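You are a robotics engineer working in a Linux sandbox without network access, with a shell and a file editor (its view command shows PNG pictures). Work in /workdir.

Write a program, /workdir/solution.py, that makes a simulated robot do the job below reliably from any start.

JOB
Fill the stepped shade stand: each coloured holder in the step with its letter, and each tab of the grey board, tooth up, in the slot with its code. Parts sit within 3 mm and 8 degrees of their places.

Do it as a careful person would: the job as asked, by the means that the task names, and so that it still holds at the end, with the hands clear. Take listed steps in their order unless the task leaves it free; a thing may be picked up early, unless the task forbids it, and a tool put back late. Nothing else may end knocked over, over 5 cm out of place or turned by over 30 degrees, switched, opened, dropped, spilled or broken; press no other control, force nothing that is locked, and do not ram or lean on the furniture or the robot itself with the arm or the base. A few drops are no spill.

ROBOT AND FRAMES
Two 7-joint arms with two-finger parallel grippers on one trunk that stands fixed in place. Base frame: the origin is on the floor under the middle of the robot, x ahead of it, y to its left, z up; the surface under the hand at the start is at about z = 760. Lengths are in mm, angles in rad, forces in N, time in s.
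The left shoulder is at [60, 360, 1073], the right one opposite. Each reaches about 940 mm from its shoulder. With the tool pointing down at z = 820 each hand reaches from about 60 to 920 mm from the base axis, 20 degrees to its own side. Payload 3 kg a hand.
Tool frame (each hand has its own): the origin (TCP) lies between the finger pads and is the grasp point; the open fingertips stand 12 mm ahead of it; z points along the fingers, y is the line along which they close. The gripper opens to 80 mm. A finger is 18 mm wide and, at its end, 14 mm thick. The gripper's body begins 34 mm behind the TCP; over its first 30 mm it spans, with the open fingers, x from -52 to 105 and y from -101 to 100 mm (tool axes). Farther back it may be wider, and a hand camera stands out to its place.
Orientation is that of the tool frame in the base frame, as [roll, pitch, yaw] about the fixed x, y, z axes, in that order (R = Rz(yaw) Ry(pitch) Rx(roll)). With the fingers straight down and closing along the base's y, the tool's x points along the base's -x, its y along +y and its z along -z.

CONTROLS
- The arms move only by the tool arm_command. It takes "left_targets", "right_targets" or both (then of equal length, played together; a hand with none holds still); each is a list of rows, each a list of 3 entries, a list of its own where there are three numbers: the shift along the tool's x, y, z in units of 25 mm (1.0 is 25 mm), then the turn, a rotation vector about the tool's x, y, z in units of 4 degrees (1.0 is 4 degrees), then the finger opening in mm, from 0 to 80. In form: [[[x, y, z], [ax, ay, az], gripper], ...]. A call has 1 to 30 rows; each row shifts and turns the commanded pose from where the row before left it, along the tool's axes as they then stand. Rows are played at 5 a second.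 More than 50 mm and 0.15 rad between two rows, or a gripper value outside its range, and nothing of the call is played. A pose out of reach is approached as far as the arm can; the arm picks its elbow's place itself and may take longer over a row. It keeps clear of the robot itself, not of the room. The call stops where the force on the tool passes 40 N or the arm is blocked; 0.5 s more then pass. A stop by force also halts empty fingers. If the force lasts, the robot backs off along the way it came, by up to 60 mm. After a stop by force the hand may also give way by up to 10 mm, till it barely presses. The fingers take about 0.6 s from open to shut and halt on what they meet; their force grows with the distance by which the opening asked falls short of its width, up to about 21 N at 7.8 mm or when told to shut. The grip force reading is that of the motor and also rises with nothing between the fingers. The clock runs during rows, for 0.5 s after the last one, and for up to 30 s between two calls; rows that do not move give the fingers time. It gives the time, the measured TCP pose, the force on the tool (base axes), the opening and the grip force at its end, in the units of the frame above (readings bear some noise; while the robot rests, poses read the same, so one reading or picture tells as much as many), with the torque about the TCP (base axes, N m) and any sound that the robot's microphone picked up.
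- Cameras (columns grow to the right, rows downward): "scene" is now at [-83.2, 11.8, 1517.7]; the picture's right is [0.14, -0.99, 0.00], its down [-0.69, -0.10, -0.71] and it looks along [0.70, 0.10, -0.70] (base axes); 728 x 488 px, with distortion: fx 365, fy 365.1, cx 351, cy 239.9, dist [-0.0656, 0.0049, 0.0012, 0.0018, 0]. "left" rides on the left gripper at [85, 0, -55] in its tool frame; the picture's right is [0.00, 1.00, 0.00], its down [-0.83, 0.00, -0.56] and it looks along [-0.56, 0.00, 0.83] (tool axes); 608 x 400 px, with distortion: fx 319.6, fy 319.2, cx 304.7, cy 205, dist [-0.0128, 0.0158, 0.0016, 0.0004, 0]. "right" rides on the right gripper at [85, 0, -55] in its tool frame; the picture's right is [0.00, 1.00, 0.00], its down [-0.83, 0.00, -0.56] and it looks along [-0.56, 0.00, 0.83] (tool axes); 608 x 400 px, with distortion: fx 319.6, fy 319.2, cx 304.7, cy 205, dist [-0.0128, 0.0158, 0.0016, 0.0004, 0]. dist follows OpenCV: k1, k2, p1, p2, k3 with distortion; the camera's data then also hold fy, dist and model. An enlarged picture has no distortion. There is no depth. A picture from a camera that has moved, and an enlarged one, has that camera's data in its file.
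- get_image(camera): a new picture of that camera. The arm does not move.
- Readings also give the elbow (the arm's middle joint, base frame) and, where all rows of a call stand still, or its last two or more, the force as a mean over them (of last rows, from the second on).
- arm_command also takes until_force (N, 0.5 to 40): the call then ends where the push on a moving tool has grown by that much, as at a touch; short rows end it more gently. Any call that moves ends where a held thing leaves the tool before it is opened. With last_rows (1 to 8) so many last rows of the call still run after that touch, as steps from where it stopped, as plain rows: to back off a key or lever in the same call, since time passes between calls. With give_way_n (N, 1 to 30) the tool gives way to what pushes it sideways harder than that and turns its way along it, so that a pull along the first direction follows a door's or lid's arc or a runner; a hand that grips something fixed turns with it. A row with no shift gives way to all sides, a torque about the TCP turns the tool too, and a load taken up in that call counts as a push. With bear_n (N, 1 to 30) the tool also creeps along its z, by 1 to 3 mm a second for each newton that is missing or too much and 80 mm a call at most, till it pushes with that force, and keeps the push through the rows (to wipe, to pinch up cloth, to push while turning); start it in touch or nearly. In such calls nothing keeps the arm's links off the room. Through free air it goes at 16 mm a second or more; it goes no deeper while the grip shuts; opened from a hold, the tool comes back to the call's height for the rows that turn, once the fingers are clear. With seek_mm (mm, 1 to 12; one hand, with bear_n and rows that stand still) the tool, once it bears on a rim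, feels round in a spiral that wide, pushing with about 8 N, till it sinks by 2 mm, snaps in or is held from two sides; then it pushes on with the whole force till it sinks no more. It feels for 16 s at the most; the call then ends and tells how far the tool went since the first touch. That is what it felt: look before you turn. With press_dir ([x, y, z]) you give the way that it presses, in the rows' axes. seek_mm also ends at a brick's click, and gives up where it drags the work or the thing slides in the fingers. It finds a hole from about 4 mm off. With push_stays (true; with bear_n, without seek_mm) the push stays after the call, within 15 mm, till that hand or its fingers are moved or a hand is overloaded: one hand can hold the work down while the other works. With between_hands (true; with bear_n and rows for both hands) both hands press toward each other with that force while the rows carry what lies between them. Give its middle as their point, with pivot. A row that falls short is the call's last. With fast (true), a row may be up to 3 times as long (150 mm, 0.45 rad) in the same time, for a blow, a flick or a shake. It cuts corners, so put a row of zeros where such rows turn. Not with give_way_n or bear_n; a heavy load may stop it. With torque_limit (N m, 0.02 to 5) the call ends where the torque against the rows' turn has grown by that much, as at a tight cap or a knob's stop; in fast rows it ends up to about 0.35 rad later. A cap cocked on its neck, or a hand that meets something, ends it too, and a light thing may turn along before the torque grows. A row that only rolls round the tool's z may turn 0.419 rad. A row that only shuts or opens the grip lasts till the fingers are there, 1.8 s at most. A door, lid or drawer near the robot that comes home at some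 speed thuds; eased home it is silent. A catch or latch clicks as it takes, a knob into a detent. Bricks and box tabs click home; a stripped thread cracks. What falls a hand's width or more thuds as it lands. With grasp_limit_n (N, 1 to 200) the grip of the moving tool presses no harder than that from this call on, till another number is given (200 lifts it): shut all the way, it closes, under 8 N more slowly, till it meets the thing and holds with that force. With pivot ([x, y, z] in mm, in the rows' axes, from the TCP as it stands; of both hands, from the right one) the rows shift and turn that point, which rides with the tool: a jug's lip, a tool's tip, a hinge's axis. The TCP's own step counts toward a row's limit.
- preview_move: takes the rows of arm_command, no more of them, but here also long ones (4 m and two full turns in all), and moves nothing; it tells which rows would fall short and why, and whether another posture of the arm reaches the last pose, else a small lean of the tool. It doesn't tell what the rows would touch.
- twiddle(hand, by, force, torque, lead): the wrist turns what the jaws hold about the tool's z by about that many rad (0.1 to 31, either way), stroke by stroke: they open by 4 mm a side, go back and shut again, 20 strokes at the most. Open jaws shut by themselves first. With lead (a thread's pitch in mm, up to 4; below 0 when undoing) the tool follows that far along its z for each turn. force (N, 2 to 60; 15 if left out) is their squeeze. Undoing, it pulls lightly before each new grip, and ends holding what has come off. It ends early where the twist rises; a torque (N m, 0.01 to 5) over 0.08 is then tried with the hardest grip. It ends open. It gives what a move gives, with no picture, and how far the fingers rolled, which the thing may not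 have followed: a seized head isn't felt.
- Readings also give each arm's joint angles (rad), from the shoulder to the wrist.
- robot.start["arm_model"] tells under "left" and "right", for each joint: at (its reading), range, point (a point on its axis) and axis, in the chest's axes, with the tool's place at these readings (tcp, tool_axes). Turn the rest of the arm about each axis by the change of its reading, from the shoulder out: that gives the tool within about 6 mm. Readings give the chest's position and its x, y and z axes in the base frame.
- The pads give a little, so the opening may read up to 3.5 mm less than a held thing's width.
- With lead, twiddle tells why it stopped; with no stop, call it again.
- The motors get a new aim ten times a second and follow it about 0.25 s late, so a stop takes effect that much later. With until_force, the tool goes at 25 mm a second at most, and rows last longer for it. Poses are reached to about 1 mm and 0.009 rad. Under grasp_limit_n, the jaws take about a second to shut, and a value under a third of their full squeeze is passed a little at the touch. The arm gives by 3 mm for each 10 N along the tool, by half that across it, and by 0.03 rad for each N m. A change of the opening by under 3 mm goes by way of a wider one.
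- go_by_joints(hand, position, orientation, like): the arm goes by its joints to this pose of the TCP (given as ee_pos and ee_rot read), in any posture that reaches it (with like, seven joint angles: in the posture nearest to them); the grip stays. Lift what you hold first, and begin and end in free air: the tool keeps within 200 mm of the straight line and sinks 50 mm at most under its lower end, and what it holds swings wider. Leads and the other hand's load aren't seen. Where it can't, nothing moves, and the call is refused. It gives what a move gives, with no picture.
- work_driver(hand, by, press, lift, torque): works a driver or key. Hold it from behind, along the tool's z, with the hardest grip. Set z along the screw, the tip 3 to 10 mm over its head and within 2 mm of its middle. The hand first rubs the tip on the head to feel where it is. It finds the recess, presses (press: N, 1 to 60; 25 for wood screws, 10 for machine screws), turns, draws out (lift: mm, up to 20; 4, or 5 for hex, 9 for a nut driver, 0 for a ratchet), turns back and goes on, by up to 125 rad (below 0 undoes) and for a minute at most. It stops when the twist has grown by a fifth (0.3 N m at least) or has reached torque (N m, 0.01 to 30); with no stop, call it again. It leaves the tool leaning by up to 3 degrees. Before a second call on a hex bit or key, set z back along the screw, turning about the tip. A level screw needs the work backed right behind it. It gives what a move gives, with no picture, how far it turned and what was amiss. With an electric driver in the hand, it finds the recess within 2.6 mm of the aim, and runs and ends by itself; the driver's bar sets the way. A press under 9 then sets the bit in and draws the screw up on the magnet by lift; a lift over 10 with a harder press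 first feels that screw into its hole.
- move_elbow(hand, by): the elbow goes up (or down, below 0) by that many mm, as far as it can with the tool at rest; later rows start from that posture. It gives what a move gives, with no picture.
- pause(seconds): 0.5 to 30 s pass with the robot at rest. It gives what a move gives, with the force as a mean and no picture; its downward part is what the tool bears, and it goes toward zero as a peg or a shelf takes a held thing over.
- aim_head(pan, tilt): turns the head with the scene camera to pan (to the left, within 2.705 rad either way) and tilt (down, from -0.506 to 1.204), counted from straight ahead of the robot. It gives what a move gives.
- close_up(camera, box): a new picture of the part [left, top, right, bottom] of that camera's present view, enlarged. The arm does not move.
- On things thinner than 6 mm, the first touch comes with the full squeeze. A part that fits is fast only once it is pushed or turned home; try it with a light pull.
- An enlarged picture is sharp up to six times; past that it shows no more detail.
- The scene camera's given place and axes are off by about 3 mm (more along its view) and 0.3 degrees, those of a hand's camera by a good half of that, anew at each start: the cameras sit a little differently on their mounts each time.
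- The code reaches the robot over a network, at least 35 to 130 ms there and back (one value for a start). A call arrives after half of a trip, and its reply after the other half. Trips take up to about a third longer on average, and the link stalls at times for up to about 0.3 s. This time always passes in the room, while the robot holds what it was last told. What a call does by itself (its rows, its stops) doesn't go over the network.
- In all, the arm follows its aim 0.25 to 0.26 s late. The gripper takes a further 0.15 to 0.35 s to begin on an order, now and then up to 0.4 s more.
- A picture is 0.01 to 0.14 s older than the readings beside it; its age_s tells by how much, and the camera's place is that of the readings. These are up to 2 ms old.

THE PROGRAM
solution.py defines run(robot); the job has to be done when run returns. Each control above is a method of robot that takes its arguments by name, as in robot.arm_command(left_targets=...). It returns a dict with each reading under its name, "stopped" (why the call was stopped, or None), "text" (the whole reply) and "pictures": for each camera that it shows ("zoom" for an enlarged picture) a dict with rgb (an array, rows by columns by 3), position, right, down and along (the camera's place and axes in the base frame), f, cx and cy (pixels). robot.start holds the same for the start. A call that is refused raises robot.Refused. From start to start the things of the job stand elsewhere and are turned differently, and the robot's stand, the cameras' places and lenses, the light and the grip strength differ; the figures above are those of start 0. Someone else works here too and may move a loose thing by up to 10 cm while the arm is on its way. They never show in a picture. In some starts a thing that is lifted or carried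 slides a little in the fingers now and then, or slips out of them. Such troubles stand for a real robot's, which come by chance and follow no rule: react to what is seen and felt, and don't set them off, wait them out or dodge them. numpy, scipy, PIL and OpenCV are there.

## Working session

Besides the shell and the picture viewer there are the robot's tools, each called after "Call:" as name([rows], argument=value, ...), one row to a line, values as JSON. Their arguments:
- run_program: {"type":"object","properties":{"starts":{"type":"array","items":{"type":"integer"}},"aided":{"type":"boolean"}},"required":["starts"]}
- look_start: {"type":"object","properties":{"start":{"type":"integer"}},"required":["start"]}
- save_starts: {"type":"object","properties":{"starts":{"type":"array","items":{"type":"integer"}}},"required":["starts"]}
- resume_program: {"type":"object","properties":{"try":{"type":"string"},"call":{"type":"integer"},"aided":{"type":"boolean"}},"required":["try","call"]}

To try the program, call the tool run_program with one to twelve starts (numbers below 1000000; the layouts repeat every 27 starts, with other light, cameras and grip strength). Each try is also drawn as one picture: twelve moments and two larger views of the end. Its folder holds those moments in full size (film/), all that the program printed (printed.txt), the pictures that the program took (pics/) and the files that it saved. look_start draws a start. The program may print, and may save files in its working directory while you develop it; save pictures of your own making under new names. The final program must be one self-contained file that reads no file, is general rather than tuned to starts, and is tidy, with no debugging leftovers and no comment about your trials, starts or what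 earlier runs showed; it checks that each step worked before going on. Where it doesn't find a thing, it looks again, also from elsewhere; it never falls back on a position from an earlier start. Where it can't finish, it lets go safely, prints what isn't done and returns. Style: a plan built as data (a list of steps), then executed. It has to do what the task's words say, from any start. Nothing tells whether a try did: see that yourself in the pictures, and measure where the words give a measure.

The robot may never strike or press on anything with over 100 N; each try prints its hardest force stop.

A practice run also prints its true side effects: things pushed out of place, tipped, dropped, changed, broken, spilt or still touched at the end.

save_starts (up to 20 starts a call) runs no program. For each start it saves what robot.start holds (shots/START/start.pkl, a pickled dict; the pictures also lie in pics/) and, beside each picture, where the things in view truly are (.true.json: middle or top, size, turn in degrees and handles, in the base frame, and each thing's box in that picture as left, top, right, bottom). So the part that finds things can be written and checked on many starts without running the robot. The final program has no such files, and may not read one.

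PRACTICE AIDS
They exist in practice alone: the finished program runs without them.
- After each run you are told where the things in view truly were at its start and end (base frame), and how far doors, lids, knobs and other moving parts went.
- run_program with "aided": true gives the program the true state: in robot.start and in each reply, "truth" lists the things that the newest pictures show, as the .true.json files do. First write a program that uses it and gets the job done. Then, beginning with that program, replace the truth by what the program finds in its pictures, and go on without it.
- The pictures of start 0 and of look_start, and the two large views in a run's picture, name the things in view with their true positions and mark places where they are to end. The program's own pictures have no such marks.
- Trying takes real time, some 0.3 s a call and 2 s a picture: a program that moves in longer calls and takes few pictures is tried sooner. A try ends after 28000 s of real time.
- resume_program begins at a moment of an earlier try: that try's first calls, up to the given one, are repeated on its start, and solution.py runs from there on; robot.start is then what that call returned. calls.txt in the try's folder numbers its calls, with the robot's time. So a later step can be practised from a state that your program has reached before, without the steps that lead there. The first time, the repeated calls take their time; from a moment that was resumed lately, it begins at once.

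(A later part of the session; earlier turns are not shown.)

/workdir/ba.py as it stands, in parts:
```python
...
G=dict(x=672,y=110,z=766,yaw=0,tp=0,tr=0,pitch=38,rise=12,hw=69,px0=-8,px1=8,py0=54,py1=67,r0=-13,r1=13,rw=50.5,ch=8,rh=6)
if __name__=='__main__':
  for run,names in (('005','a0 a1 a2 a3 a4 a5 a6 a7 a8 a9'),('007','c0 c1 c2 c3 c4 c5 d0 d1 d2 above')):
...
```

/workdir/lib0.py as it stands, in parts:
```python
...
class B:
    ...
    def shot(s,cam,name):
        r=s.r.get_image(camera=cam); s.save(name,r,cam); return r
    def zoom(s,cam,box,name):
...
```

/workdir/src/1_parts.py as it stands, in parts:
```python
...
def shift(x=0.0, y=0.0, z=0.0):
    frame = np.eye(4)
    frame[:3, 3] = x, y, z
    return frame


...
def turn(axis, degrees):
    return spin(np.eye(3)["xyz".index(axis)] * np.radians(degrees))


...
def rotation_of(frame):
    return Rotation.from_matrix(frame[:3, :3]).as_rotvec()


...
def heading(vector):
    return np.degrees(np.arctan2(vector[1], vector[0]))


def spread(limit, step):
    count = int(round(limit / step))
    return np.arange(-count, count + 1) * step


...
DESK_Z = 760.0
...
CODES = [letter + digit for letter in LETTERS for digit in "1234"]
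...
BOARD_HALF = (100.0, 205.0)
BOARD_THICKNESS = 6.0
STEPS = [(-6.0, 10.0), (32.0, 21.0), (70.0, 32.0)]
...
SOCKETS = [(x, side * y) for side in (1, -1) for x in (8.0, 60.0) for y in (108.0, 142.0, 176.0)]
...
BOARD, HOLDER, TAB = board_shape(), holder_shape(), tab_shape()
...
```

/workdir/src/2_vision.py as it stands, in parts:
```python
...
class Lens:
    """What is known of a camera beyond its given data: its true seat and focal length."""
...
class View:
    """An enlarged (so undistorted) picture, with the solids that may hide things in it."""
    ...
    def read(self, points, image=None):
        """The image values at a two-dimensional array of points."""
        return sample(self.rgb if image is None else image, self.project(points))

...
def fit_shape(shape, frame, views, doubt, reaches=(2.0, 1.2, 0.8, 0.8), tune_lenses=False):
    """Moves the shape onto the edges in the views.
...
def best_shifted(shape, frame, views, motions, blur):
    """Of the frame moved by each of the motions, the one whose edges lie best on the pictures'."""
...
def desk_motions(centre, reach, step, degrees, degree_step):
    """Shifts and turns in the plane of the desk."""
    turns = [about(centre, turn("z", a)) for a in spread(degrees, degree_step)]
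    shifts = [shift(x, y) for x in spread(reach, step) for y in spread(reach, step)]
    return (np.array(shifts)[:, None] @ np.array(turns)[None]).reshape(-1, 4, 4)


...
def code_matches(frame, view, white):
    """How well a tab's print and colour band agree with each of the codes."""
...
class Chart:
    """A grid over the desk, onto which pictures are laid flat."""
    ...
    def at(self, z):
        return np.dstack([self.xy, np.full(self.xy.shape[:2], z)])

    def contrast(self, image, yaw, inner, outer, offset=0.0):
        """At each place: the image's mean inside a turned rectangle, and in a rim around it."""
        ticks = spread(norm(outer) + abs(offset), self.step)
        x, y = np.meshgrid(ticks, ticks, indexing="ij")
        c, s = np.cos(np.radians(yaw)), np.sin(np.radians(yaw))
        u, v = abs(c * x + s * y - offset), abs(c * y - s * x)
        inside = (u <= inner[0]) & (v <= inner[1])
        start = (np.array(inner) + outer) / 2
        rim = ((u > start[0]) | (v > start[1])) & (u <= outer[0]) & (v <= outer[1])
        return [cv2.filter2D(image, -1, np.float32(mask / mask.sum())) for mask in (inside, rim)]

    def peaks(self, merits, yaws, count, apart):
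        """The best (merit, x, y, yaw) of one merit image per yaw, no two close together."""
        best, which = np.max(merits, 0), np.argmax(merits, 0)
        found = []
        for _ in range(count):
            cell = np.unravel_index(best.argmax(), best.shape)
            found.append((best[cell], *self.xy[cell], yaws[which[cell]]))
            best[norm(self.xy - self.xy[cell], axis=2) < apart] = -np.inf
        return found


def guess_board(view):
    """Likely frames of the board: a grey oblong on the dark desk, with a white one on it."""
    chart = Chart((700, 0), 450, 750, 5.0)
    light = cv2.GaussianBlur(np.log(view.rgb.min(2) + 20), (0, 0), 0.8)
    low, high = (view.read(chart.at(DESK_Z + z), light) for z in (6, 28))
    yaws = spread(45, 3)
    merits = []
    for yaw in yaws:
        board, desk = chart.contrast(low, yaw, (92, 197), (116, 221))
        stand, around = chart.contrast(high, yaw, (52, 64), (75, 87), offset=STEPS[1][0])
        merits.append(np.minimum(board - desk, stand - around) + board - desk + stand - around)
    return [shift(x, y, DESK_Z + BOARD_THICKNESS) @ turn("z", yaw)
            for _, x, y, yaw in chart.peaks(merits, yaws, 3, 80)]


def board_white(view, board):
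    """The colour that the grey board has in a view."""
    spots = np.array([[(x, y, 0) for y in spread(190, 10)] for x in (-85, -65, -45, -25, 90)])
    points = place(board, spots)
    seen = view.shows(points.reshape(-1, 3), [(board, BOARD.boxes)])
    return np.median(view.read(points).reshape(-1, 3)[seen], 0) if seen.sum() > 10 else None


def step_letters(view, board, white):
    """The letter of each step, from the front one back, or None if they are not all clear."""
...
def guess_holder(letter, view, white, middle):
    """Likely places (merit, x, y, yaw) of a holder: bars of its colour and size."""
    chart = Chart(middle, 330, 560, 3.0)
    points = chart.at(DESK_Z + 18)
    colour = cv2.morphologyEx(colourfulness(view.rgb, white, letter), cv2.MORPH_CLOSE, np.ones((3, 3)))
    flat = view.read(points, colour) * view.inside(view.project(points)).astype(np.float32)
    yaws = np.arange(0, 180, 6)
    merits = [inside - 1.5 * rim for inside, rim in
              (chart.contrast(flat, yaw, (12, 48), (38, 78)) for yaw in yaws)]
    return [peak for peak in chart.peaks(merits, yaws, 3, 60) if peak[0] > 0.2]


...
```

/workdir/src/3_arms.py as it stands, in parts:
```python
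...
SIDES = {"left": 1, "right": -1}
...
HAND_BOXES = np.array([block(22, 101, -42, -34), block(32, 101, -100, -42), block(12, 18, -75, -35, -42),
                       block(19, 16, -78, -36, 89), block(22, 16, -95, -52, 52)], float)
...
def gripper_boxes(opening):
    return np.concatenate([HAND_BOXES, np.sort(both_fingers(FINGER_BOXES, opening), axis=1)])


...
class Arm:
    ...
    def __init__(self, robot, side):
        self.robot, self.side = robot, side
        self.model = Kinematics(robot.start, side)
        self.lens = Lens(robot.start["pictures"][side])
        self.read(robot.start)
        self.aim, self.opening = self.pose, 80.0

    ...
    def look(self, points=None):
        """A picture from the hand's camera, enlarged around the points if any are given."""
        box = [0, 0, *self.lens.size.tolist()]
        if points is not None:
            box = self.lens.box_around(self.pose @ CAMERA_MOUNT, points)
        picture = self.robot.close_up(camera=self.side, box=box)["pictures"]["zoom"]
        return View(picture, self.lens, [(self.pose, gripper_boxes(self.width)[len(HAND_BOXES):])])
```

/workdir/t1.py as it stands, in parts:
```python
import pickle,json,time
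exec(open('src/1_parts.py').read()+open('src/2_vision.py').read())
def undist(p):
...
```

Call:
run_program(starts=[1,9,18,6,8,5,7,15], aided=true)

```text
start 1: the program ran to its end; ended at 60 s after 46 calls; force stops 0; side effects: none; picture: runs/011_start1/film.png
truly, at the start (base frame, mm): sample tab middle [648.0, 102.0, 794.0], turned -90.0 degrees; sample tab middle [700.0, 136.0, 794.0], turned -90.0 degrees; sample tab middle [648.0, -148.0, 794.0], turned -90.0 degrees; sample tab middle [700.0, -182.0, 794.0], turned -90.0 degrees; tab holder middle [584.0, -252.0, 777.0], turned -96.0 degrees; sample tab middle [648.0, -216.0, 794.0], turned -90.0 degrees; sample tab middle [700.0, 68.0, 794.0], turned -90.0 degrees; sample tab middle [700.0, -216.0, 794.0], turned -90.0 degrees; sample tab middle [648.0, 136.0, 794.0], turned -90.0 degrees; tab holder middle [506.0, 76.0, 772.0], turned -77.0 degrees; sample tab middle [700.0, -148.0, 794.0], turned -90.0 degrees; sample tab middle [648.0, -182.0, 794.0], turned -90.0 degrees; sample tab middle [648.0, 68.0, 794.0], turned -90.0 degrees; sample tab middle [700.0, 102.0, 794.0], turned -90.0 degrees; tab holder middle [575.0, -84.0, 778.0], turned -84.0 degrees; pink flask lid middle [688.0, -393.0, 975.0], turned -90.0 degrees
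truly, at the end (base frame, mm): sample tab middle [648.0, 102.0, 794.0], turned -90.0 degrees; sample tab middle [700.0, 136.0, 794.0], turned -90.0 degrees; sample tab middle [648.0, -148.0, 794.0], turned -90.0 degrees; sample tab middle [700.0, -182.0, 794.0], turned -90.0 degrees; tab holder middle [584.0, -252.0, 777.0], turned -96.0 degrees; sample tab middle [648.0, -216.0, 794.0], turned -90.0 degrees; sample tab middle [700.0, 68.0, 794.0], turned -90.0 degrees; sample tab middle [700.0, -216.0, 794.0], turned -90.0 degrees; sample tab middle [648.0, 136.0, 794.0], turned -90.0 degrees; tab holder middle [506.0, 76.0, 772.0], turned -77.0 degrees; sample tab middle [700.0, -148.0, 794.0], turned -90.0 degrees; sample tab middle [648.0, -182.0, 794.0], turned -90.0 degrees; sample tab middle [648.0, 68.0, 794.0], turned -90.0 degrees; sample tab middle [700.0, 102.0, 794.0], turned -90.0 degrees; tab holder middle [575.0, -84.0, 778.0], turned -84.0 degrees; pink flask lid middle [688.0, -393.0, 975.0], turned -90.0 degrees
truly, parts that move: lamp head turns from 0 (shut) to 35 (open) degrees: -0 at the start, -0 to -0 on the way, -0 at the end; powder jar lid turns from 0 (shut) to 170 (open) degrees: 128 at the start, 128 to 128 on the way, 128 at the end

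start 9: the program ran to its end; ended at 60 s after 46 calls; force stops 0; side effects: none; picture: runs/011_start9/film.png
truly, at the start (base frame, mm): sample tab middle [648.0, 102.0, 794.0], turned -90.0 degrees; sample tab middle [700.0, 136.0, 794.0], turned -90.0 degrees; sample tab middle [648.0, -148.0, 794.0], turned -90.0 degrees; sample tab middle [700.0, -182.0, 794.0], turned -90.0 degrees; tab holder middle [603.0, -298.0, 772.0], turned 45.0 degrees; sample tab middle [648.0, -216.0, 794.0], turned -90.0 degrees; sample tab middle [700.0, 68.0, 794.0], turned -90.0 degrees; sample tab middle [700.0, -216.0, 794.0], turned -90.0 degrees; sample tab middle [648.0, 136.0, 794.0], turned -90.0 degrees; tab holder middle [594.0, 161.0, 778.0], turned -115.0 degrees; sample tab middle [700.0, -148.0, 794.0], turned -90.0 degrees; sample tab middle [648.0, -182.0, 794.0], turned -90.0 degrees; sample tab middle [648.0, 68.0, 794.0], turned -90.0 degrees; sample tab middle [700.0, 102.0, 794.0], turned -90.0 degrees; tab holder middle [756.0, -192.0, 773.0], turned -82.0 degrees; lamp head middle [723.0, 390.0, 1257.0], turned to -0.0 degrees (shut 0.0, open 35.0)
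truly, at the end (base frame, mm): sample tab middle [648.0, 102.0, 794.0], turned -90.0 degrees; sample tab middle [700.0, 136.0, 794.0], turned -90.0 degrees; sample tab middle [648.0, -148.0, 794.0], turned -90.0 degrees; sample tab middle [700.0, -182.0, 794.0], turned -90.0 degrees; tab holder middle [603.0, -298.0, 772.0], turned 45.0 degrees; sample tab middle [648.0, -216.0, 794.0], turned -90.0 degrees; sample tab middle [700.0, 68.0, 794.0], turned -90.0 degrees; sample tab middle [700.0, -216.0, 794.0], turned -90.0 degrees; sample tab middle [648.0, 136.0, 794.0], turned -90.0 degrees; tab holder middle [594.0, 161.0, 778.0], turned -115.0 degrees; sample tab middle [700.0, -148.0, 794.0], turned -90.0 degrees; sample tab middle [648.0, -182.0, 794.0], turned -90.0 degrees; sample tab middle [648.0, 68.0, 794.0], turned -90.0 degrees; sample tab middle [700.0, 102.0, 794.0], turned -90.0 degrees; tab holder middle [756.0, -192.0, 773.0], turned -82.0 degrees; pink flask lid middle [688.0, -393.0, 975.0], turned -90.0 degrees
truly, parts that move: lamp head turns from 0 (shut) to 35 (open) degrees: -0 at the start, -0 to -0 on the way, -0 at the end; powder jar lid turns from 0 (shut) to 170 (open) degrees: 128 at the start, 128 to 128 on the way, 128 at the end

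start 18: the program ran to its end; ended at 59 s after 44 calls; force stops 0; side effects: none; picture: runs/011_start18/film.png
truly, at the start (base frame, mm): sample tab middle [698.0, 202.0, 794.0], turned -90.0 degrees; sample tab middle [750.0, 236.0, 794.0], turned -90.0 degrees; sample tab middle [698.0, -48.0, 794.0], turned -90.0 degrees; sample tab middle [750.0, -82.0, 794.0], turned -90.0 degrees; tab holder middle [607.0, 70.0, 778.0], turned -45.0 degrees; sample tab middle [698.0, -116.0, 794.0], turned -90.0 degrees; sample tab middle [750.0, 168.0, 794.0], turned -90.0 degrees; sample tab middle [750.0, -116.0, 794.0], turned -90.0 degrees; sample tab middle [698.0, 236.0, 794.0], turned -90.0 degrees; tab holder middle [594.0, 254.0, 778.0], turned -116.0 degrees; sample tab middle [750.0, -48.0, 794.0], turned -90.0 degrees; sample tab middle [698.0, -82.0, 794.0], turned -90.0 degrees; sample tab middle [698.0, 168.0, 794.0], turned -90.0 degrees; sample tab middle [750.0, 202.0, 794.0], turned -90.0 degrees; tab holder middle [847.0, -322.0, 772.0], turned -56.0 degrees; pink flask lid middle [738.0, -293.0, 975.0], turned -90.0 degrees
truly, at the end (base frame, mm): sample tab middle [698.0, 202.0, 794.0], turned -90.0 degrees; sample tab middle [750.0, 236.0, 794.0], turned -90.0 degrees; sample tab middle [698.0, -48.0, 794.0], turned -90.0 degrees; sample tab middle [750.0, -82.0, 794.0], turned -90.0 degrees; tab holder middle [607.0, 70.0, 778.0], turned -45.0 degrees; sample tab middle [698.0, -116.0, 794.0], turned -90.0 degrees; sample tab middle [750.0, 168.0, 794.0], turned -90.0 degrees; sample tab middle [750.0, -116.0, 794.0], turned -90.0 degrees; sample tab middle [698.0, 236.0, 794.0], turned -90.0 degrees; tab holder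 middle [594.0, 254.0, 778.0], turned -116.0 degrees; sample tab middle [750.0, -48.0, 794.0], turned -90.0 degrees; sample tab middle [698.0, -82.0, 794.0], turned -90.0 degrees; sample tab middle [698.0, 168.0, 794.0], turned -90.0 degrees; sample tab middle [750.0, 202.0, 794.0], turned -90.0 degrees; tab holder middle [847.0, -322.0, 772.0], turned -56.0 degrees; pink flask lid middle [738.0, -293.0, 975.0], turned -90.0 degrees
truly, parts that move: lamp head turns from 0 (shut) to 35 (open) degrees: -0 at the start, -0 to -0 on the way, -0 at the end; powder jar lid turns from 0 (shut) to 170 (open) degrees: 128 at the start, 128 to 128 on the way, 128 at the end

start 6: the program ran to its end; ended at 61 s after 44 calls; force stops 0; side effects: none; picture: runs/011_start6/film.png
truly, at the start (base frame, mm): sample tab middle [698.0, 152.0, 794.0], turned -90.0 degrees; sample tab middle [750.0, 186.0, 794.0], turned -90.0 degrees; sample tab middle [698.0, -98.0, 794.0], turned -90.0 degrees; sample tab middle [750.0, -132.0, 794.0], turned -90.0 degrees; tab holder middle [721.0, -238.0, 775.0], turned -113.0 degrees; sample tab middle [698.0, -166.0, 794.0], turned -90.0 degrees; sample tab middle [750.0, 118.0, 794.0], turned -90.0 degrees; sample tab middle [750.0, -166.0, 794.0], turned -90.0 degrees; sample tab middle [698.0, 186.0, 794.0], turned -90.0 degrees; tab holder middle [673.0, 296.0, 772.0], turned 23.0 degrees; sample tab middle [750.0, -98.0, 794.0], turned -90.0 degrees; sample tab middle [698.0, -132.0, 794.0], turned -90.0 degrees; sample tab middle [698.0, 118.0, 794.0], turned -90.0 degrees; sample tab middle [750.0, 152.0, 794.0], turned -90.0 degrees; tab holder middle [602.0, -19.0, 778.0], turned -179.0 degrees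; lamp head middle [773.0, 440.0, 1257.0], turned to -0.0 degrees (shut 0.0, open 35.0)
truly, at the end (base frame, mm): sample tab middle [698.0, 152.0, 794.0], turned -90.0 degrees; sample tab middle [750.0, 186.0, 794.0], turned -90.0 degrees; sample tab middle [698.0, -98.0, 794.0], turned -90.0 degrees; sample tab middle [750.0, -132.0, 794.0], turned -90.0 degrees; tab holder middle [721.0, -238.0, 775.0], turned -113.0 degrees; sample tab middle [698.0, -166.0, 794.0], turned -90.0 degrees; sample tab middle [750.0, 118.0, 794.0], turned -90.0 degrees; sample tab middle [750.0, -166.0, 794.0], turned -90.0 degrees; sample tab middle [698.0, 186.0, 794.0], turned -90.0 degrees; tab holder middle [673.0, 296.0, 772.0], turned 23.0 degrees; sample tab middle [750.0, -98.0, 794.0], turned -90.0 degrees; sample tab middle [698.0, -132.0, 794.0], turned -90.0 degrees; sample tab middle [698.0, 118.0, 794.0], turned -90.0 degrees; sample tab middle [750.0, 152.0, 794.0], turned -90.0 degrees; tab holder middle [602.0, -19.0, 778.0], turned -179.0 degrees; pink flask lid middle [738.0, -343.0, 975.0], turned -90.0 degrees
truly, parts that move: lamp head turns from 0 (shut) to 35 (open) degrees: -0 at the start, -0 to -0 on the way, -0 at the end; powder jar lid turns from 0 (shut) to 170 (open) degrees: 128 at the start, 128 to 128 on the way, 128 at the end

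start 8: the program ran to its end; ended at 58 s after 46 calls; force stops 0; side effects: none; picture: runs/011_start8/film.png
truly, at the start (base frame, mm): sample tab middle [648.0, 52.0, 794.0], turned -90.0 degrees; sample tab middle [700.0, 86.0, 794.0], turned -90.0 degrees; sample tab middle [648.0, -198.0, 794.0], turned -90.0 degrees; sample tab middle [700.0, -232.0, 794.0], turned -90.0 degrees; tab holder middle [554.0, -160.0, 778.0], turned -80.0 degrees; sample tab middle [648.0, -266.0, 794.0], turned -90.0 degrees; sample tab middle [700.0, 18.0, 794.0], turned -90.0 degrees; sample tab middle [700.0, -266.0, 794.0], turned -90.0 degrees; sample tab middle [648.0, 86.0, 794.0], turned -90.0 degrees; tab holder middle [719.0, 218.0, 772.0], turned 92.0 degrees; sample tab middle [700.0, -198.0, 794.0], turned -90.0 degrees; sample tab middle [648.0, -232.0, 794.0], turned -90.0 degrees; sample tab middle [648.0, 18.0, 794.0], turned -90.0 degrees; sample tab middle [700.0, 52.0, 794.0], turned -90.0 degrees; tab holder middle [757.0, -15.0, 775.0], turned 88.0 degrees; lamp head middle [723.0, 340.0, 1257.0], turned to -0.0 degrees (shut 0.0, open 35.0)
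truly, at the end (base frame, mm): sample tab middle [648.0, 52.0, 794.0], turned -90.0 degrees; sample tab middle [700.0, 86.0, 794.0], turned -90.0 degrees; sample tab middle [648.0, -198.0, 794.0], turned -90.0 degrees; sample tab middle [700.0, -232.0, 794.0], turned -90.0 degrees; tab holder middle [554.0, -160.0, 778.0], turned -80.0 degrees; sample tab middle [648.0, -266.0, 794.0], turned -90.0 degrees; sample tab middle [700.0, 18.0, 794.0], turned -90.0 degrees; sample tab middle [700.0, -266.0, 794.0], turned -90.0 degrees; sample tab middle [648.0, 86.0, 794.0], turned -90.0 degrees; tab holder middle [719.0, 218.0, 772.0], turned 92.0 degrees; sample tab middle [700.0, -198.0, 794.0], turned -90.0 degrees; sample tab middle [648.0, -232.0, 794.0], turned -90.0 degrees; sample tab middle [648.0, 18.0, 794.0], turned -90.0 degrees; sample tab middle [700.0, 52.0, 794.0], turned -90.0 degrees; tab holder middle [757.0, -15.0, 775.0], turned 88.0 degrees; pink flask lid middle [688.0, -443.0, 975.0], turned -90.0 degrees
truly, parts that move: lamp head turns from 0 (shut) to 35 (open) degrees: -0 at the start, -0 to -0 on the way, -0 at the end; powder jar lid turns from 0 (shut) to 170 (open) degrees: 128 at the start, 128 to 128 on the way, 128 at the end

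start 5: the program ran to its end; ended at 48 s after 40 calls; force stops 0; side effects: none; picture: runs/011_start5/film.png
truly, at the start (base frame, mm): sample tab middle [748.0, 252.0, 794.0], turned -90.0 degrees; sample tab middle [800.0, 286.0, 794.0], turned -90.0 degrees; sample tab middle [748.0, 2.0, 794.0], turned -90.0 degrees; sample tab middle [800.0, -32.0, 794.0], turned -90.0 degrees; tab holder middle [691.0, -62.0, 778.0], turned -72.0 degrees; sample tab middle [748.0, -66.0, 794.0], turned -90.0 degrees; sample tab middle [800.0, 218.0, 794.0], turned -90.0 degrees; sample tab middle [800.0, -66.0, 794.0], turned -90.0 degrees; sample tab middle [748.0, 286.0, 794.0], turned -90.0 degrees; tab holder middle [694.0, 332.0, 776.0], turned 110.0 degrees; sample tab middle [800.0, 2.0, 794.0], turned -90.0 degrees; sample tab middle [748.0, -32.0, 794.0], turned -90.0 degrees; sample tab middle [748.0, 218.0, 794.0], turned -90.0 degrees; sample tab middle [800.0, 252.0, 794.0], turned -90.0 degrees; tab holder middle [653.0, 65.0, 778.0], turned -139.0 degrees; pink flask lid middle [788.0, -243.0, 975.0], turned -90.0 degrees
truly, at the end (base frame, mm): sample tab middle [748.0, 252.0, 794.0], turned -90.0 degrees; sample tab middle [800.0, 286.0, 794.0], turned -90.0 degrees; sample tab middle [748.0, 2.0, 794.0], turned -90.0 degrees; sample tab middle [800.0, -32.0, 794.0], turned -90.0 degrees; tab holder middle [691.0, -62.0, 778.0], turned -72.0 degrees; sample tab middle [748.0, -66.0, 794.0], turned -90.0 degrees; sample tab middle [800.0, 218.0, 794.0], turned -90.0 degrees; sample tab middle [800.0, -66.0, 794.0], turned -90.0 degrees; sample tab middle [748.0, 286.0, 794.0], turned -90.0 degrees; tab holder middle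 [694.0, 332.0, 776.0], turned 110.0 degrees; sample tab middle [800.0, 2.0, 794.0], turned -90.0 degrees; sample tab middle [748.0, -32.0, 794.0], turned -90.0 degrees; sample tab middle [748.0, 218.0, 794.0], turned -90.0 degrees; sample tab middle [800.0, 252.0, 794.0], turned -90.0 degrees; tab holder middle [653.0, 65.0, 778.0], turned -139.0 degrees
truly, parts that move: lamp head turns from 0 (shut) to 35 (open) degrees: -0 at the start, -0 to -0 on the way, -0 at the end; powder jar lid turns from 0 (shut) to 170 (open) degrees: 128 at the start, 128 to 128 on the way, 128 at the end

start 7: the program ran to its end; ended at 50 s after 42 calls; force stops 0; side effects: none; picture: runs/011_start7/film.png
truly, at the start (base frame, mm): sample tab middle [748.0, 52.0, 794.0], turned -90.0 degrees; sample tab middle [800.0, 86.0, 794.0], turned -90.0 degrees; sample tab middle [748.0, -198.0, 794.0], turned -90.0 degrees; sample tab middle [800.0, -232.0, 794.0], turned -90.0 degrees; tab holder middle [779.0, -326.0, 772.0], turned 179.0 degrees; sample tab middle [748.0, -266.0, 794.0], turned -90.0 degrees; sample tab middle [800.0, 18.0, 794.0], turned -90.0 degrees; sample tab middle [800.0, -266.0, 794.0], turned -90.0 degrees; sample tab middle [748.0, 86.0, 794.0], turned -90.0 degrees; tab holder middle [661.0, 75.0, 778.0], turned 177.0 degrees; sample tab middle [800.0, -198.0, 794.0], turned -90.0 degrees; sample tab middle [748.0, -232.0, 794.0], turned -90.0 degrees; sample tab middle [748.0, 18.0, 794.0], turned -90.0 degrees; sample tab middle [800.0, 52.0, 794.0], turned -90.0 degrees; tab holder middle [741.0, 183.0, 772.0], turned 104.0 degrees; pink flask lid middle [788.0, -443.0, 975.0], turned -90.0 degrees
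truly, at the end (base frame, mm): sample tab middle [748.0, 52.0, 794.0], turned -90.0 degrees; sample tab middle [800.0, 86.0, 794.0], turned -90.0 degrees; sample tab middle [748.0, -198.0, 794.0], turned -90.0 degrees; sample tab middle [800.0, -232.0, 794.0], turned -90.0 degrees; tab holder middle [779.0, -326.0, 772.0], turned 179.0 degrees; sample tab middle [748.0, -266.0, 794.0], turned -90.0 degrees; sample tab middle [800.0, 18.0, 794.0], turned -90.0 degrees; sample tab middle [800.0, -266.0, 794.0], turned -90.0 degrees; sample tab middle [748.0, 86.0, 794.0], turned -90.0 degrees; tab holder middle [661.0, 75.0, 778.0], turned 177.0 degrees; sample tab middle [800.0, -198.0, 794.0], turned -90.0 degrees; sample tab middle [748.0, -232.0, 794.0], turned -90.0 degrees; sample tab middle [748.0, 18.0, 794.0], turned -90.0 degrees; sample tab middle [800.0, 52.0, 794.0], turned -90.0 degrees; tab holder middle [741.0, 183.0, 772.0], turned 104.0 degrees; pink flask lid middle [788.0, -443.0, 975.0], turned -90.0 degrees
truly, parts that move: lamp head turns from 0 (shut) to 35 (open) degrees: -0 at the start, -0 to -0 on the way, -0 at the end; powder jar lid turns from 0 (shut) to 170 (open) degrees: 128 at the start, 128 to 128 on the way, 128 at the end

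start 15: the program ran to its end; ended at 48 s after 42 calls; force stops 0; side effects: none; picture: runs/011_start15/film.png
truly, at the start (base frame, mm): sample tab middle [748.0, 202.0, 794.0], turned -90.0 degrees; sample tab middle [800.0, 236.0, 794.0], turned -90.0 degrees; sample tab middle [748.0, -48.0, 794.0], turned -90.0 degrees; sample tab middle [800.0, -82.0, 794.0], turned -90.0 degrees; tab holder middle [636.0, 104.0, 777.0], turned -119.0 degrees; sample tab middle [748.0, -116.0, 794.0], turned -90.0 degrees; sample tab middle [800.0, 168.0, 794.0], turned -90.0 degrees; sample tab middle [800.0, -116.0, 794.0], turned -90.0 degrees; sample tab middle [748.0, 236.0, 794.0], turned -90.0 degrees; tab holder middle [712.0, 276.0, 777.0], turned -83.0 degrees; sample tab middle [800.0, -48.0, 794.0], turned -90.0 degrees; sample tab middle [748.0, -82.0, 794.0], turned -90.0 degrees; sample tab middle [748.0, 168.0, 794.0], turned -90.0 degrees; sample tab middle [800.0, 202.0, 794.0], turned -90.0 degrees; tab holder middle [812.0, 306.0, 772.0], turned 137.0 degrees; pink flask lid middle [788.0, -293.0, 975.0], turned -90.0 degrees
truly, at the end (base frame, mm): sample tab middle [748.0, 202.0, 794.0], turned -90.0 degrees; sample tab middle [800.0, 236.0, 794.0], turned -90.0 degrees; sample tab middle [748.0, -48.0, 794.0], turned -90.0 degrees; sample tab middle [800.0, -82.0, 794.0], turned -90.0 degrees; tab holder middle [636.0, 104.0, 777.0], turned -119.0 degrees; sample tab middle [748.0, -116.0, 794.0], turned -90.0 degrees; sample tab middle [800.0, 168.0, 794.0], turned -90.0 degrees; sample tab middle [800.0, -116.0, 794.0], turned -90.0 degrees; sample tab middle [748.0, 236.0, 794.0], turned -90.0 degrees; tab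 holder middle [712.0, 276.0, 777.0], turned -83.0 degrees; sample tab middle [800.0, -48.0, 794.0], turned -90.0 degrees; sample tab middle [748.0, -82.0, 794.0], turned -90.0 degrees; sample tab middle [748.0, 168.0, 794.0], turned -90.0 degrees; sample tab middle [800.0, 202.0, 794.0], turned -90.0 degrees; tab holder middle [812.0, 306.0, 772.0], turned 137.0 degrees
truly, parts that move: lamp head turns from 0 (shut) to 35 (open) degrees: -0 at the start, -0 to -0 on the way, -0 at the end; powder jar lid turns from 0 (shut) to 170 (open) degrees: 128 at the start, 128 to 128 on the way, 128 at the end
```

```bash
cd /workdir; ls -d runs/* | tail -8; cat runs/*_start5/notes.txt | cut -c1-200; grep END runs/*/notes.txt
```

```text
runs/011_start1
runs/011_start15
runs/011_start18
runs/011_start5
runs/011_start6
runs/011_start7
runs/011_start8
runs/011_start9
[0 t0.0] board [740.0, 110.0, 766.0]
[1 t2.5] None
[2 t5.6] None
[6 t9.2] (-230, 520, 330, -30, 0) [583.61, 587.5, 1041.0] [1.0] None [0.02, 0.11, -0.45, 2.02, 0.06, 1.02, -0.98]
[8 t11.0] (-230, 300, 330, 0, 0) [595.0, 410.0, 1041.0] [1.0] None [0.2, -0.0, -0.29, 2.16, -0.0, 0.98, -0.09]
[10 t12.8] (-120, 120, 330, 15, 10) [691.63, 249.19, 1027.08] [1.0] None [0.3, 0.42, -0.18, 1.59, 0.14, 1.31, 0.35]
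[12 t16.7] (70, 170, 340, -90, 45) [810.0, 258.79, 1007.01] [1.0] None [0.44, 1.02, -0.26, 0.77, -0.53, 1.61, -1.25]
[14 t19.4] (130, 30, 330, -150, 35) [837.02, 120.96, 1002.19] [1.0] None [0.38, 0.75, -0.02, 1.27, -0.64, 0.82, -1.87]
[17 t21.0] -170 30 [743.04, 104.89, 937.29] True None [0.3, 0.54, 0.07, 1.78, -0.72, 0.45, -2.01]
[19 t23.7] -110 0 [788.82, 156.21, 931.99] True None [0.18, 0.82, 0.14, 1.2, -0.12, 1.13, -1.59]
[19 t23.7] -80 30 [777.11, 81.04, 937.29] False None [0.18, 0.82, 0.14, 1.2, -0.12, 1.13, -1.59]
[21 t27.5] -10 0 [723.57, 118.54, 931.99] True None [0.48, 0.63, -0.16, 1.52, 0.11, 0.99, 0.12]
[22 t29.0] [714.46, 252.0, 914.87] None
[26 t35.4] (-230, 520, 330, -30, 0) [583.61, -367.5, 1041.0] [1.0] None [0.11, -0.04, -0.12, 2.2, -0.01, 0.98, -0.54]
[28 t37.2] (-230, 300, 330, 0, 0) [595.0, -190.0, 1041.0] [1.0] None [0.26, 0.07, 0.04, 2.06, -0.0, 1.01, 0.31]
[30 t38.9] (-120, 120, 330, 15, 10) [691.63, -29.19, 1027.08] [1.0] None [0.39, 0.68, 0.09, 1.18, 0.06, 1.42, 0.71]
[32 t40.3] (70, 170, 340, -90, 45) [810.0, -38.79, 1007.01] [0.0] the arm fell short [0.42, 1.03, 0.1, 0.55, -0.04, 1.83, 0.45]
[34 t41.2] (130, 30, 330, -150, 35) [837.02, 99.04, 1002.19] [0.0] the arm fell short [0.43, 1.05, 0.09, 0.52, -0.04, 1.84, 0.44]
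[37 t42.1] -170 30 [743.04, 115.11, 937.29] True the arm fell short [0.44, 1.06, 0.09, 0.49, -0.04, 1.86, 0.42]
[37 t42.1] -110 0 [788.82, 63.79, 931.99] False the arm fell short [0.44, 1.06, 0.09, 0.49, -0.04, 1.86, 0.42]
[37 t42.1] -80 30 [777.11, 138.96, 937.29] False the arm fell short [0.44, 1.06, 0.09, 0.49, -0.04, 1.86, 0.42]
[37 t42.1] -10 0 [723.57, 101.46, 931.99] False the arm fell short [0.44, 1.06, 0.09, 0.49, -0.04, 1.86, 0.42]
[38 t44.4] [714.46, -32.0, 914.87] None
[40 t48.2] END cpu 1.24 wall 83.07
runs/009_start0/notes.txt:[4 t8.5] END cpu 0.09 wall 11.93
runs/010_start0/notes.txt:[75 t79.8] END cpu 0.96 wall 104.85
runs/011_start1/notes.txt:[46 t60.4] END cpu 1.37 wall 97.1
runs/011_start15/notes.txt:[42 t48.1] END cpu 1.31 wall 84.31
runs/011_start18/notes.txt:[44 t59.3] END cpu 1.3 wall 86.35
runs/011_start5/notes.txt:[40 t48.2] END cpu 1.24 wall 83.07
runs/011_start6/notes.txt:[44 t61.3] END cpu 1.3 wall 87.04
runs/011_start7/notes.txt:[42 t50.1] END cpu 1.22 wall 78.69
runs/011_start8/notes.txt:[46 t57.5] END cpu 1.26 wall 88.08
runs/011_start9/notes.txt:[46 t60.1] END cpu 1.37 wall 95.26
```

```bash
cd /workdir; cat > lg.py <<'E'
import pickle,cv2,numpy as np,glob,sys
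def load(d):
    out=[]
    f=open(d+'/log.pkl','rb')
    while True:
        try: n,kw,r=pickle.load(f)
        except (EOFError,pickle.UnpicklingError): break
        if r.get('pictures'):
            r['pictures']={k:dict(p,rgb=cv2.imdecode(p['rgb'],1)) for k,p in r['pictures'].items()}
        out.append((n,kw,r))
    return out
def montage(path,ims,cols,scale=1,labels=None):
    W,H=int(608*scale),int(400*scale)
    t=[]
    for i,im in enumerate(ims):
        im=np.ascontiguousarray(np.clip(im,0,255).astype(np.uint8))
        if im.ndim==2: im=np.dstack([im]*3)
        k=min(W/im.shape[1],H/im.shape[0]);im=cv2.resize(im,None,fx=k,fy=k,interpolation=cv2.INTER_AREA)
        c=np.zeros((H,W,3),np.uint8);c[:im.shape[0],:im.shape[1]]=im[:H,:W]
        cv2.putText(c,str(labels[i] if labels else i),(3,14),0,.5,(255,255,0),1);t.append(c)
    while len(t)%cols: t.append(t[0]*0)
    cv2.imwrite(path,np.vstack([np.hstack(t[i:i+cols]) for i in range(0,len(t),cols)])[:,:,::-1])
if __name__=='__main__':
    # lg.py rundir cols scale [call numbers or a:b]
    L=load(sys.argv[1]);sel=[]
    for a in sys.argv[4:]:
        sel+=list(range(*map(int,a.split(':')))) if ':' in a else [int(a)]
    idx=[i for i,(n,kw,r) in enumerate(L) if n in('close_up','get_image') and (not sel or i in sel)]
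    montage('v/a.png',[list(L[i][2]['pictures'].values())[0]['rgb'] for i in idx],int(sys.argv[2]),float(sys.argv[3]),idx)
E
python3 lg.py runs/011_start18 4 0.62
```

```text
(no output)
```

View /workdir/v/a.png

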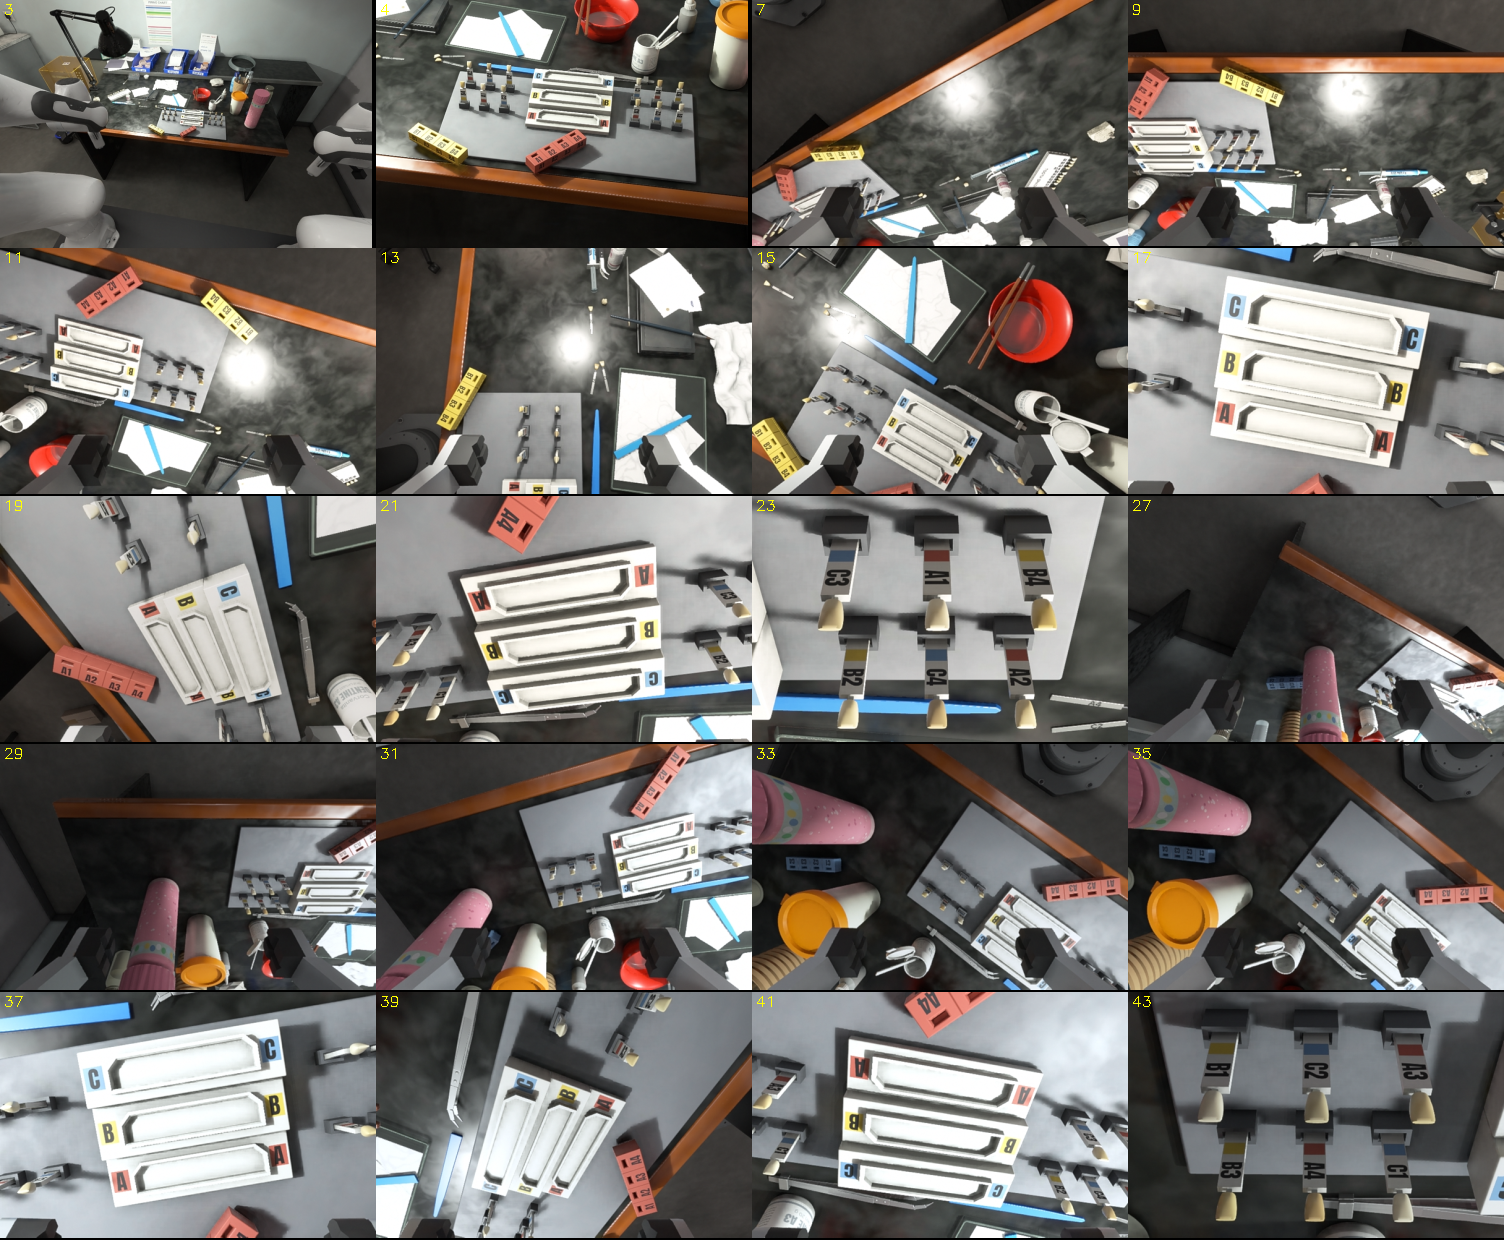

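```bash
cd /workdir; python3 - <<'E'
s=open('src/2_vision.py').read()
a=s.index('    def contrast(self');b=s.index('    def peaks(')
s=s[:a]+'''    def oblong(self, yaw, half, size, offset=0.0):
        """A turned rectangle, drawn on a small square of the grid."""
        x, y = np.meshgrid(*[spread(size, self.step)] * 2, indexing="ij")
        c, s = np.cos(np.radians(yaw)), np.sin(np.radians(yaw))
        return np.float32((abs(c * x + s * y - offset) <= half[0]) & (abs(c * y - s * x) <= half[1]))

'''+s[b:]
a=s.index('def guess_board');b=s.index('def board_white')
s=s[:a]+'''def mean_under(image, mask):
    return cv2.filter2D(image, -1, mask / mask.sum())


def guess_board(view):
    """Likely frames of the board: a grey oblong on the dark desk, with a white one on it."""
    chart = Chart((700, 0), 420, 640, 5.0)
    light = view.read(chart.at(DESK_Z + 14), cv2.GaussianBlur(np.log(view.rgb.min(2) + 25), (0, 0), 1))
    yaws = spread(45, 3)
    merits = []
    for yaw in yaws:
        window = chart.oblong(yaw, np.add(BOARD_HALF, 28), 270)
        pattern = chart.oblong(yaw, BOARD_HALF, 270) + chart.oblong(yaw, (62, 68), 270, STEPS[1][0])
        pattern = (pattern - pattern.sum() / window.sum()) * window
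        variance = mean_under(light ** 2, window) - mean_under(light, window) ** 2
        merits.append(cv2.filter2D(light, -1, pattern / norm(pattern))
                      / np.sqrt(window.sum() * (np.maximum(variance, 0) + 0.05)))
    return [shift(x, y, DESK_Z + BOARD_THICKNESS) @ turn("z", yaw)
            for _, x, y, yaw in chart.peaks(merits, yaws, 3, 80)]


def fit_board(guess, view):
    """The board near a guess, as far as one view from afar can tell."""
    frame = best_shifted(BOARD, guess, [view], desk_motions(guess[:3, 3], 24, 3, 6, 1.5), 2.0)
    return fit_shape(BOARD, frame, [view], (10, 10, 0.1, 0.01, 0.01, 3), (3.0, 2.0, 1.2))


'''+s[b:]
s=s.replace('''    merits = [inside - 1.5 * rim for inside, rim in
              (chart.contrast(flat, yaw, (12, 48), (38, 78)) for yaw in yaws)]
''','''    merits = [mean_under(flat, chart.oblong(yaw, (12, 48), 90))
              - 1.5 * mean_under(flat, chart.oblong(yaw, (38, 78), 90) - chart.oblong(yaw, (25, 63), 90))
              for yaw in yaws]
''')
open('src/2_vision.py','w').write(s)
E
cat > t2.py <<'E'
import pickle,json,time,glob,lg
exec(''.join(open(p).read() for p in sorted(glob.glob('src/[123]*.py'))))
np.set_printoptions(suppress=True,precision=2,linewidth=160)
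for d in sorted(glob.glob('runs/011*')):
    L=lg.load(d);st=L[0][2]
    tabs=np.array([t['centre'] for t in st['truth'] if t['name']=='sample tab']);c=(tabs.min(0)+tabs.max(0))/2-[34,0,28]
    lens={k:Lens(st['pictures'][k]) for k in ('scene','left','right')}
    V={k:[] for k in lens};last=st
    for n,kw,r in L:
        if n=='arm_command': last=r
        if n=='close_up':
            k=kw['camera'];sol=[]
            if k!='scene':
                P=shift(*last[k+'_ee_pos']);P[:3,:3]=Rotation.from_euler('xyz',last[k+'_ee_rot']).as_matrix();sol=[(P,gripper_boxes(80)[len(HAND_BOXES):])]
            V[k].append(View(r['pictures']['zoom'],lens[k],sol))
    t=time.time()
    G=guess_board(V['scene'][0]);f=fit_board(G[0],V['scene'][1]);w=board_white(V['scene'][1],f.frame)
    print(d,(G[0][:2,3]-c[:2]).round(0),(f.frame[:2,3]-c[:2]).round(1),round(heading(f.frame[:,0]),1),round(f.support,2),[round(fit_board(g,V['scene'][1]).support,2) for g in G[1:]],step_letters(V['scene'][1],f.frame,w),round(time.time()-t,1))
    views=V['left'][5:]+V['right'][5:]
    b=best_shifted(BOARD,f.frame,views[:1],desk_motions(f.frame[:3,3],12,1.5,2,1),1.5)
    t=time.time()
    g=fit_shape(BOARD,b,views,(8,8,2,.3,.3,2),(3.5,2.5,1.5,1,.7,.7),tune_lenses=True)
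    print('  ',g.frame[:3,3]-[c[0],c[1],766],np.degrees(rotation_of(g.frame)),round(g.support,2),[lens[k].offset*[1,1,1,57,57,57,100] for k in SIDES],round(time.time()-t,1))
    M=[]
    for i,(x,y) in enumerate(SOCKETS):
        v=V['left' if y>0 else 'right'][-1]
        M.append(code_matches(g.frame@shift(x,y,0),v,board_white(v,g.frame)))
    M=np.array(M);r,cc=linear_sum_assignment(-M);S=np.sort(M,1)
    print('  ',' '.join(CODES[k] for k in cc),(M.argmax(1)==cc).all(),S[:,-1].min().round(2),(S[:,-1]-S[:,-2]).min().round(2))
E
python3 t2.py
```

```text
runs/011_start1 [5. 5.] [5.2 1.5] 0.2 0.89 [0.0, np.float64(0.21)] ['A', 'B', 'C'] 2.5
   [-2.51  1.46  0.09] [-0.3   0.32  0.3 ] 0.46 [array([-0.4 , -0.24,  3.02, -0.04,  0.15, -0.33,  0.04]), array([ 0.05,  1.05, -0.63,  0.05,  0.06, -0.27, -0.01])] 1.8
   C2 B2 C3 B4 A3 A4 A1 C4 B1 C1 A2 B3 False -0.1 0.01
runs/011_start15 [-5.  5.] [3.5 3.3] 0.2 0.89 [0.0, np.float64(0.16)] ['A', 'B', 'C'] 2.4
   [-1.04  1.79  0.74] [ 0.1  -0.21 -0.2 ] 0.57 [array([ 0.3 ,  1.04, -1.2 ,  0.06,  0.07,  0.17, -0.02]), array([-0.28, -1.36, -0.16, -0.16,  0.15,  0.32, -0.03])] 1.4
   C4 A1 B3 B4 C3 A4 A2 C2 B1 C1 A3 B2 False -0.13 0.01
runs/011_start18 [0. 0.] [-9.  -2.4] -0.2 0.75 [0.0, np.float64(0.26)] ['A', 'B', 'C'] 2.2
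   [-3.01 -0.52  0.7 ] [-0.37  0.16  0.18] 0.46 [array([ 0.96, -0.11,  1.04, -0.01, -0.09, -0.19,  0.02]), array([-0.13,  0.69, -0.54,  0.06,  0.08, -0.27,  0.01])] 1.8
   A3 A2 B1 C3 C2 B4 C4 A1 B2 C1 A4 B3 False -0.09 0.0
runs/011_start5 [10. 10.] [-14.    4.2] 9.2 0.35 [0.0, 0.0] None 1.5
   [-3.19 -7.85 -0.92] [-0.35 -0.17  7.12] 0.26 [array([-0.02,  0.03, -0.37,  0.04,  0.02, -0.01, -0.01]), array([ 1.07,  0.51,  1.56,  0.1 , -0.03,  0.09,  0.02])] 0.8
   B2 B4 C1 B1 A3 B3 C3 C4 A2 C2 A4 A1 False -0.15 0.01
runs/011_start6 [-5.  0.] [-2.2 -6. ] -0.1 0.89 [0.0, np.float64(0.2)] ['A', 'B', 'C'] 1.8
   [ 0.26 -0.85  1.08] [0.04 0.   0.05] 0.57 [array([-0.46,  0.13,  0.22, -0.06,  0.07, -0.15, -0.  ]), array([ 1.03,  0.19,  0.45, -0.2 , -0.06,  0.1 ,  0.01])] 1.4
   C3 A1 B3 B2 C4 A2 C1 A3 B1 C2 A4 B4 False -0.01 0.01
runs/011_start7 [-5. 15.] [-1.3  6.4] -0.2 0.92 [np.float64(0.26), np.float64(0.13)] ['A', 'B', 'C'] 3.1
   [-0.61  0.3  -1.67] [-0.21 -0.04  0.02] 0.73 [array([ 0.28, -2.86, -1.61, -0.02, -0.06, -0.12, -0.01]), array([ 0.33,  0.17,  0.3 , -0.03, -0.01, -0.17,  0.01])] 1.4
   C3 A1 B4 B2 C4 A2 A3 C2 B1 C1 A4 B3 True 0.81 0.1
runs/011_start8 [10.  5.] [1.8 2.4] 0.2 0.93 [0.0, np.float64(0.14)] ['A', 'B', 'C'] 2.0
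   [-0.05  0.9   1.82] [-0.04 -0.14 -0.02] 0.49 [array([ 0.81,  0.29, -1.6 ,  0.01, -0.06,  0.05, -0.01]), array([-0.  ,  1.16, -1.05,  0.08,  0.06, -0.05, -0.01])] 1.5
   C4 A1 B3 B4 C3 A4 A3 C2 B1 C1 A2 B2 False 0.05 0.01
runs/011_start9 [0. 0.] [ 0.4 -4.9] -0.0 0.87 [0.0, np.float64(0.19)] ['A', 'B', 'C'] 1.6
   [ 0.25 -1.39 -1.93] [ 0.15  0.04 -0.07] 0.58 [array([-0.06, -1.38,  3.45,  0.01,  0.04,  0.2 ,  0.05]), array([ 0.17, -0.79,  0.52, -0.07, -0.03,  0.12,  0.02])] 1.6
   C4 A1 B4 B2 C3 A2 A4 C2 B1 C1 A3 B3 False 0.4 0.03
```

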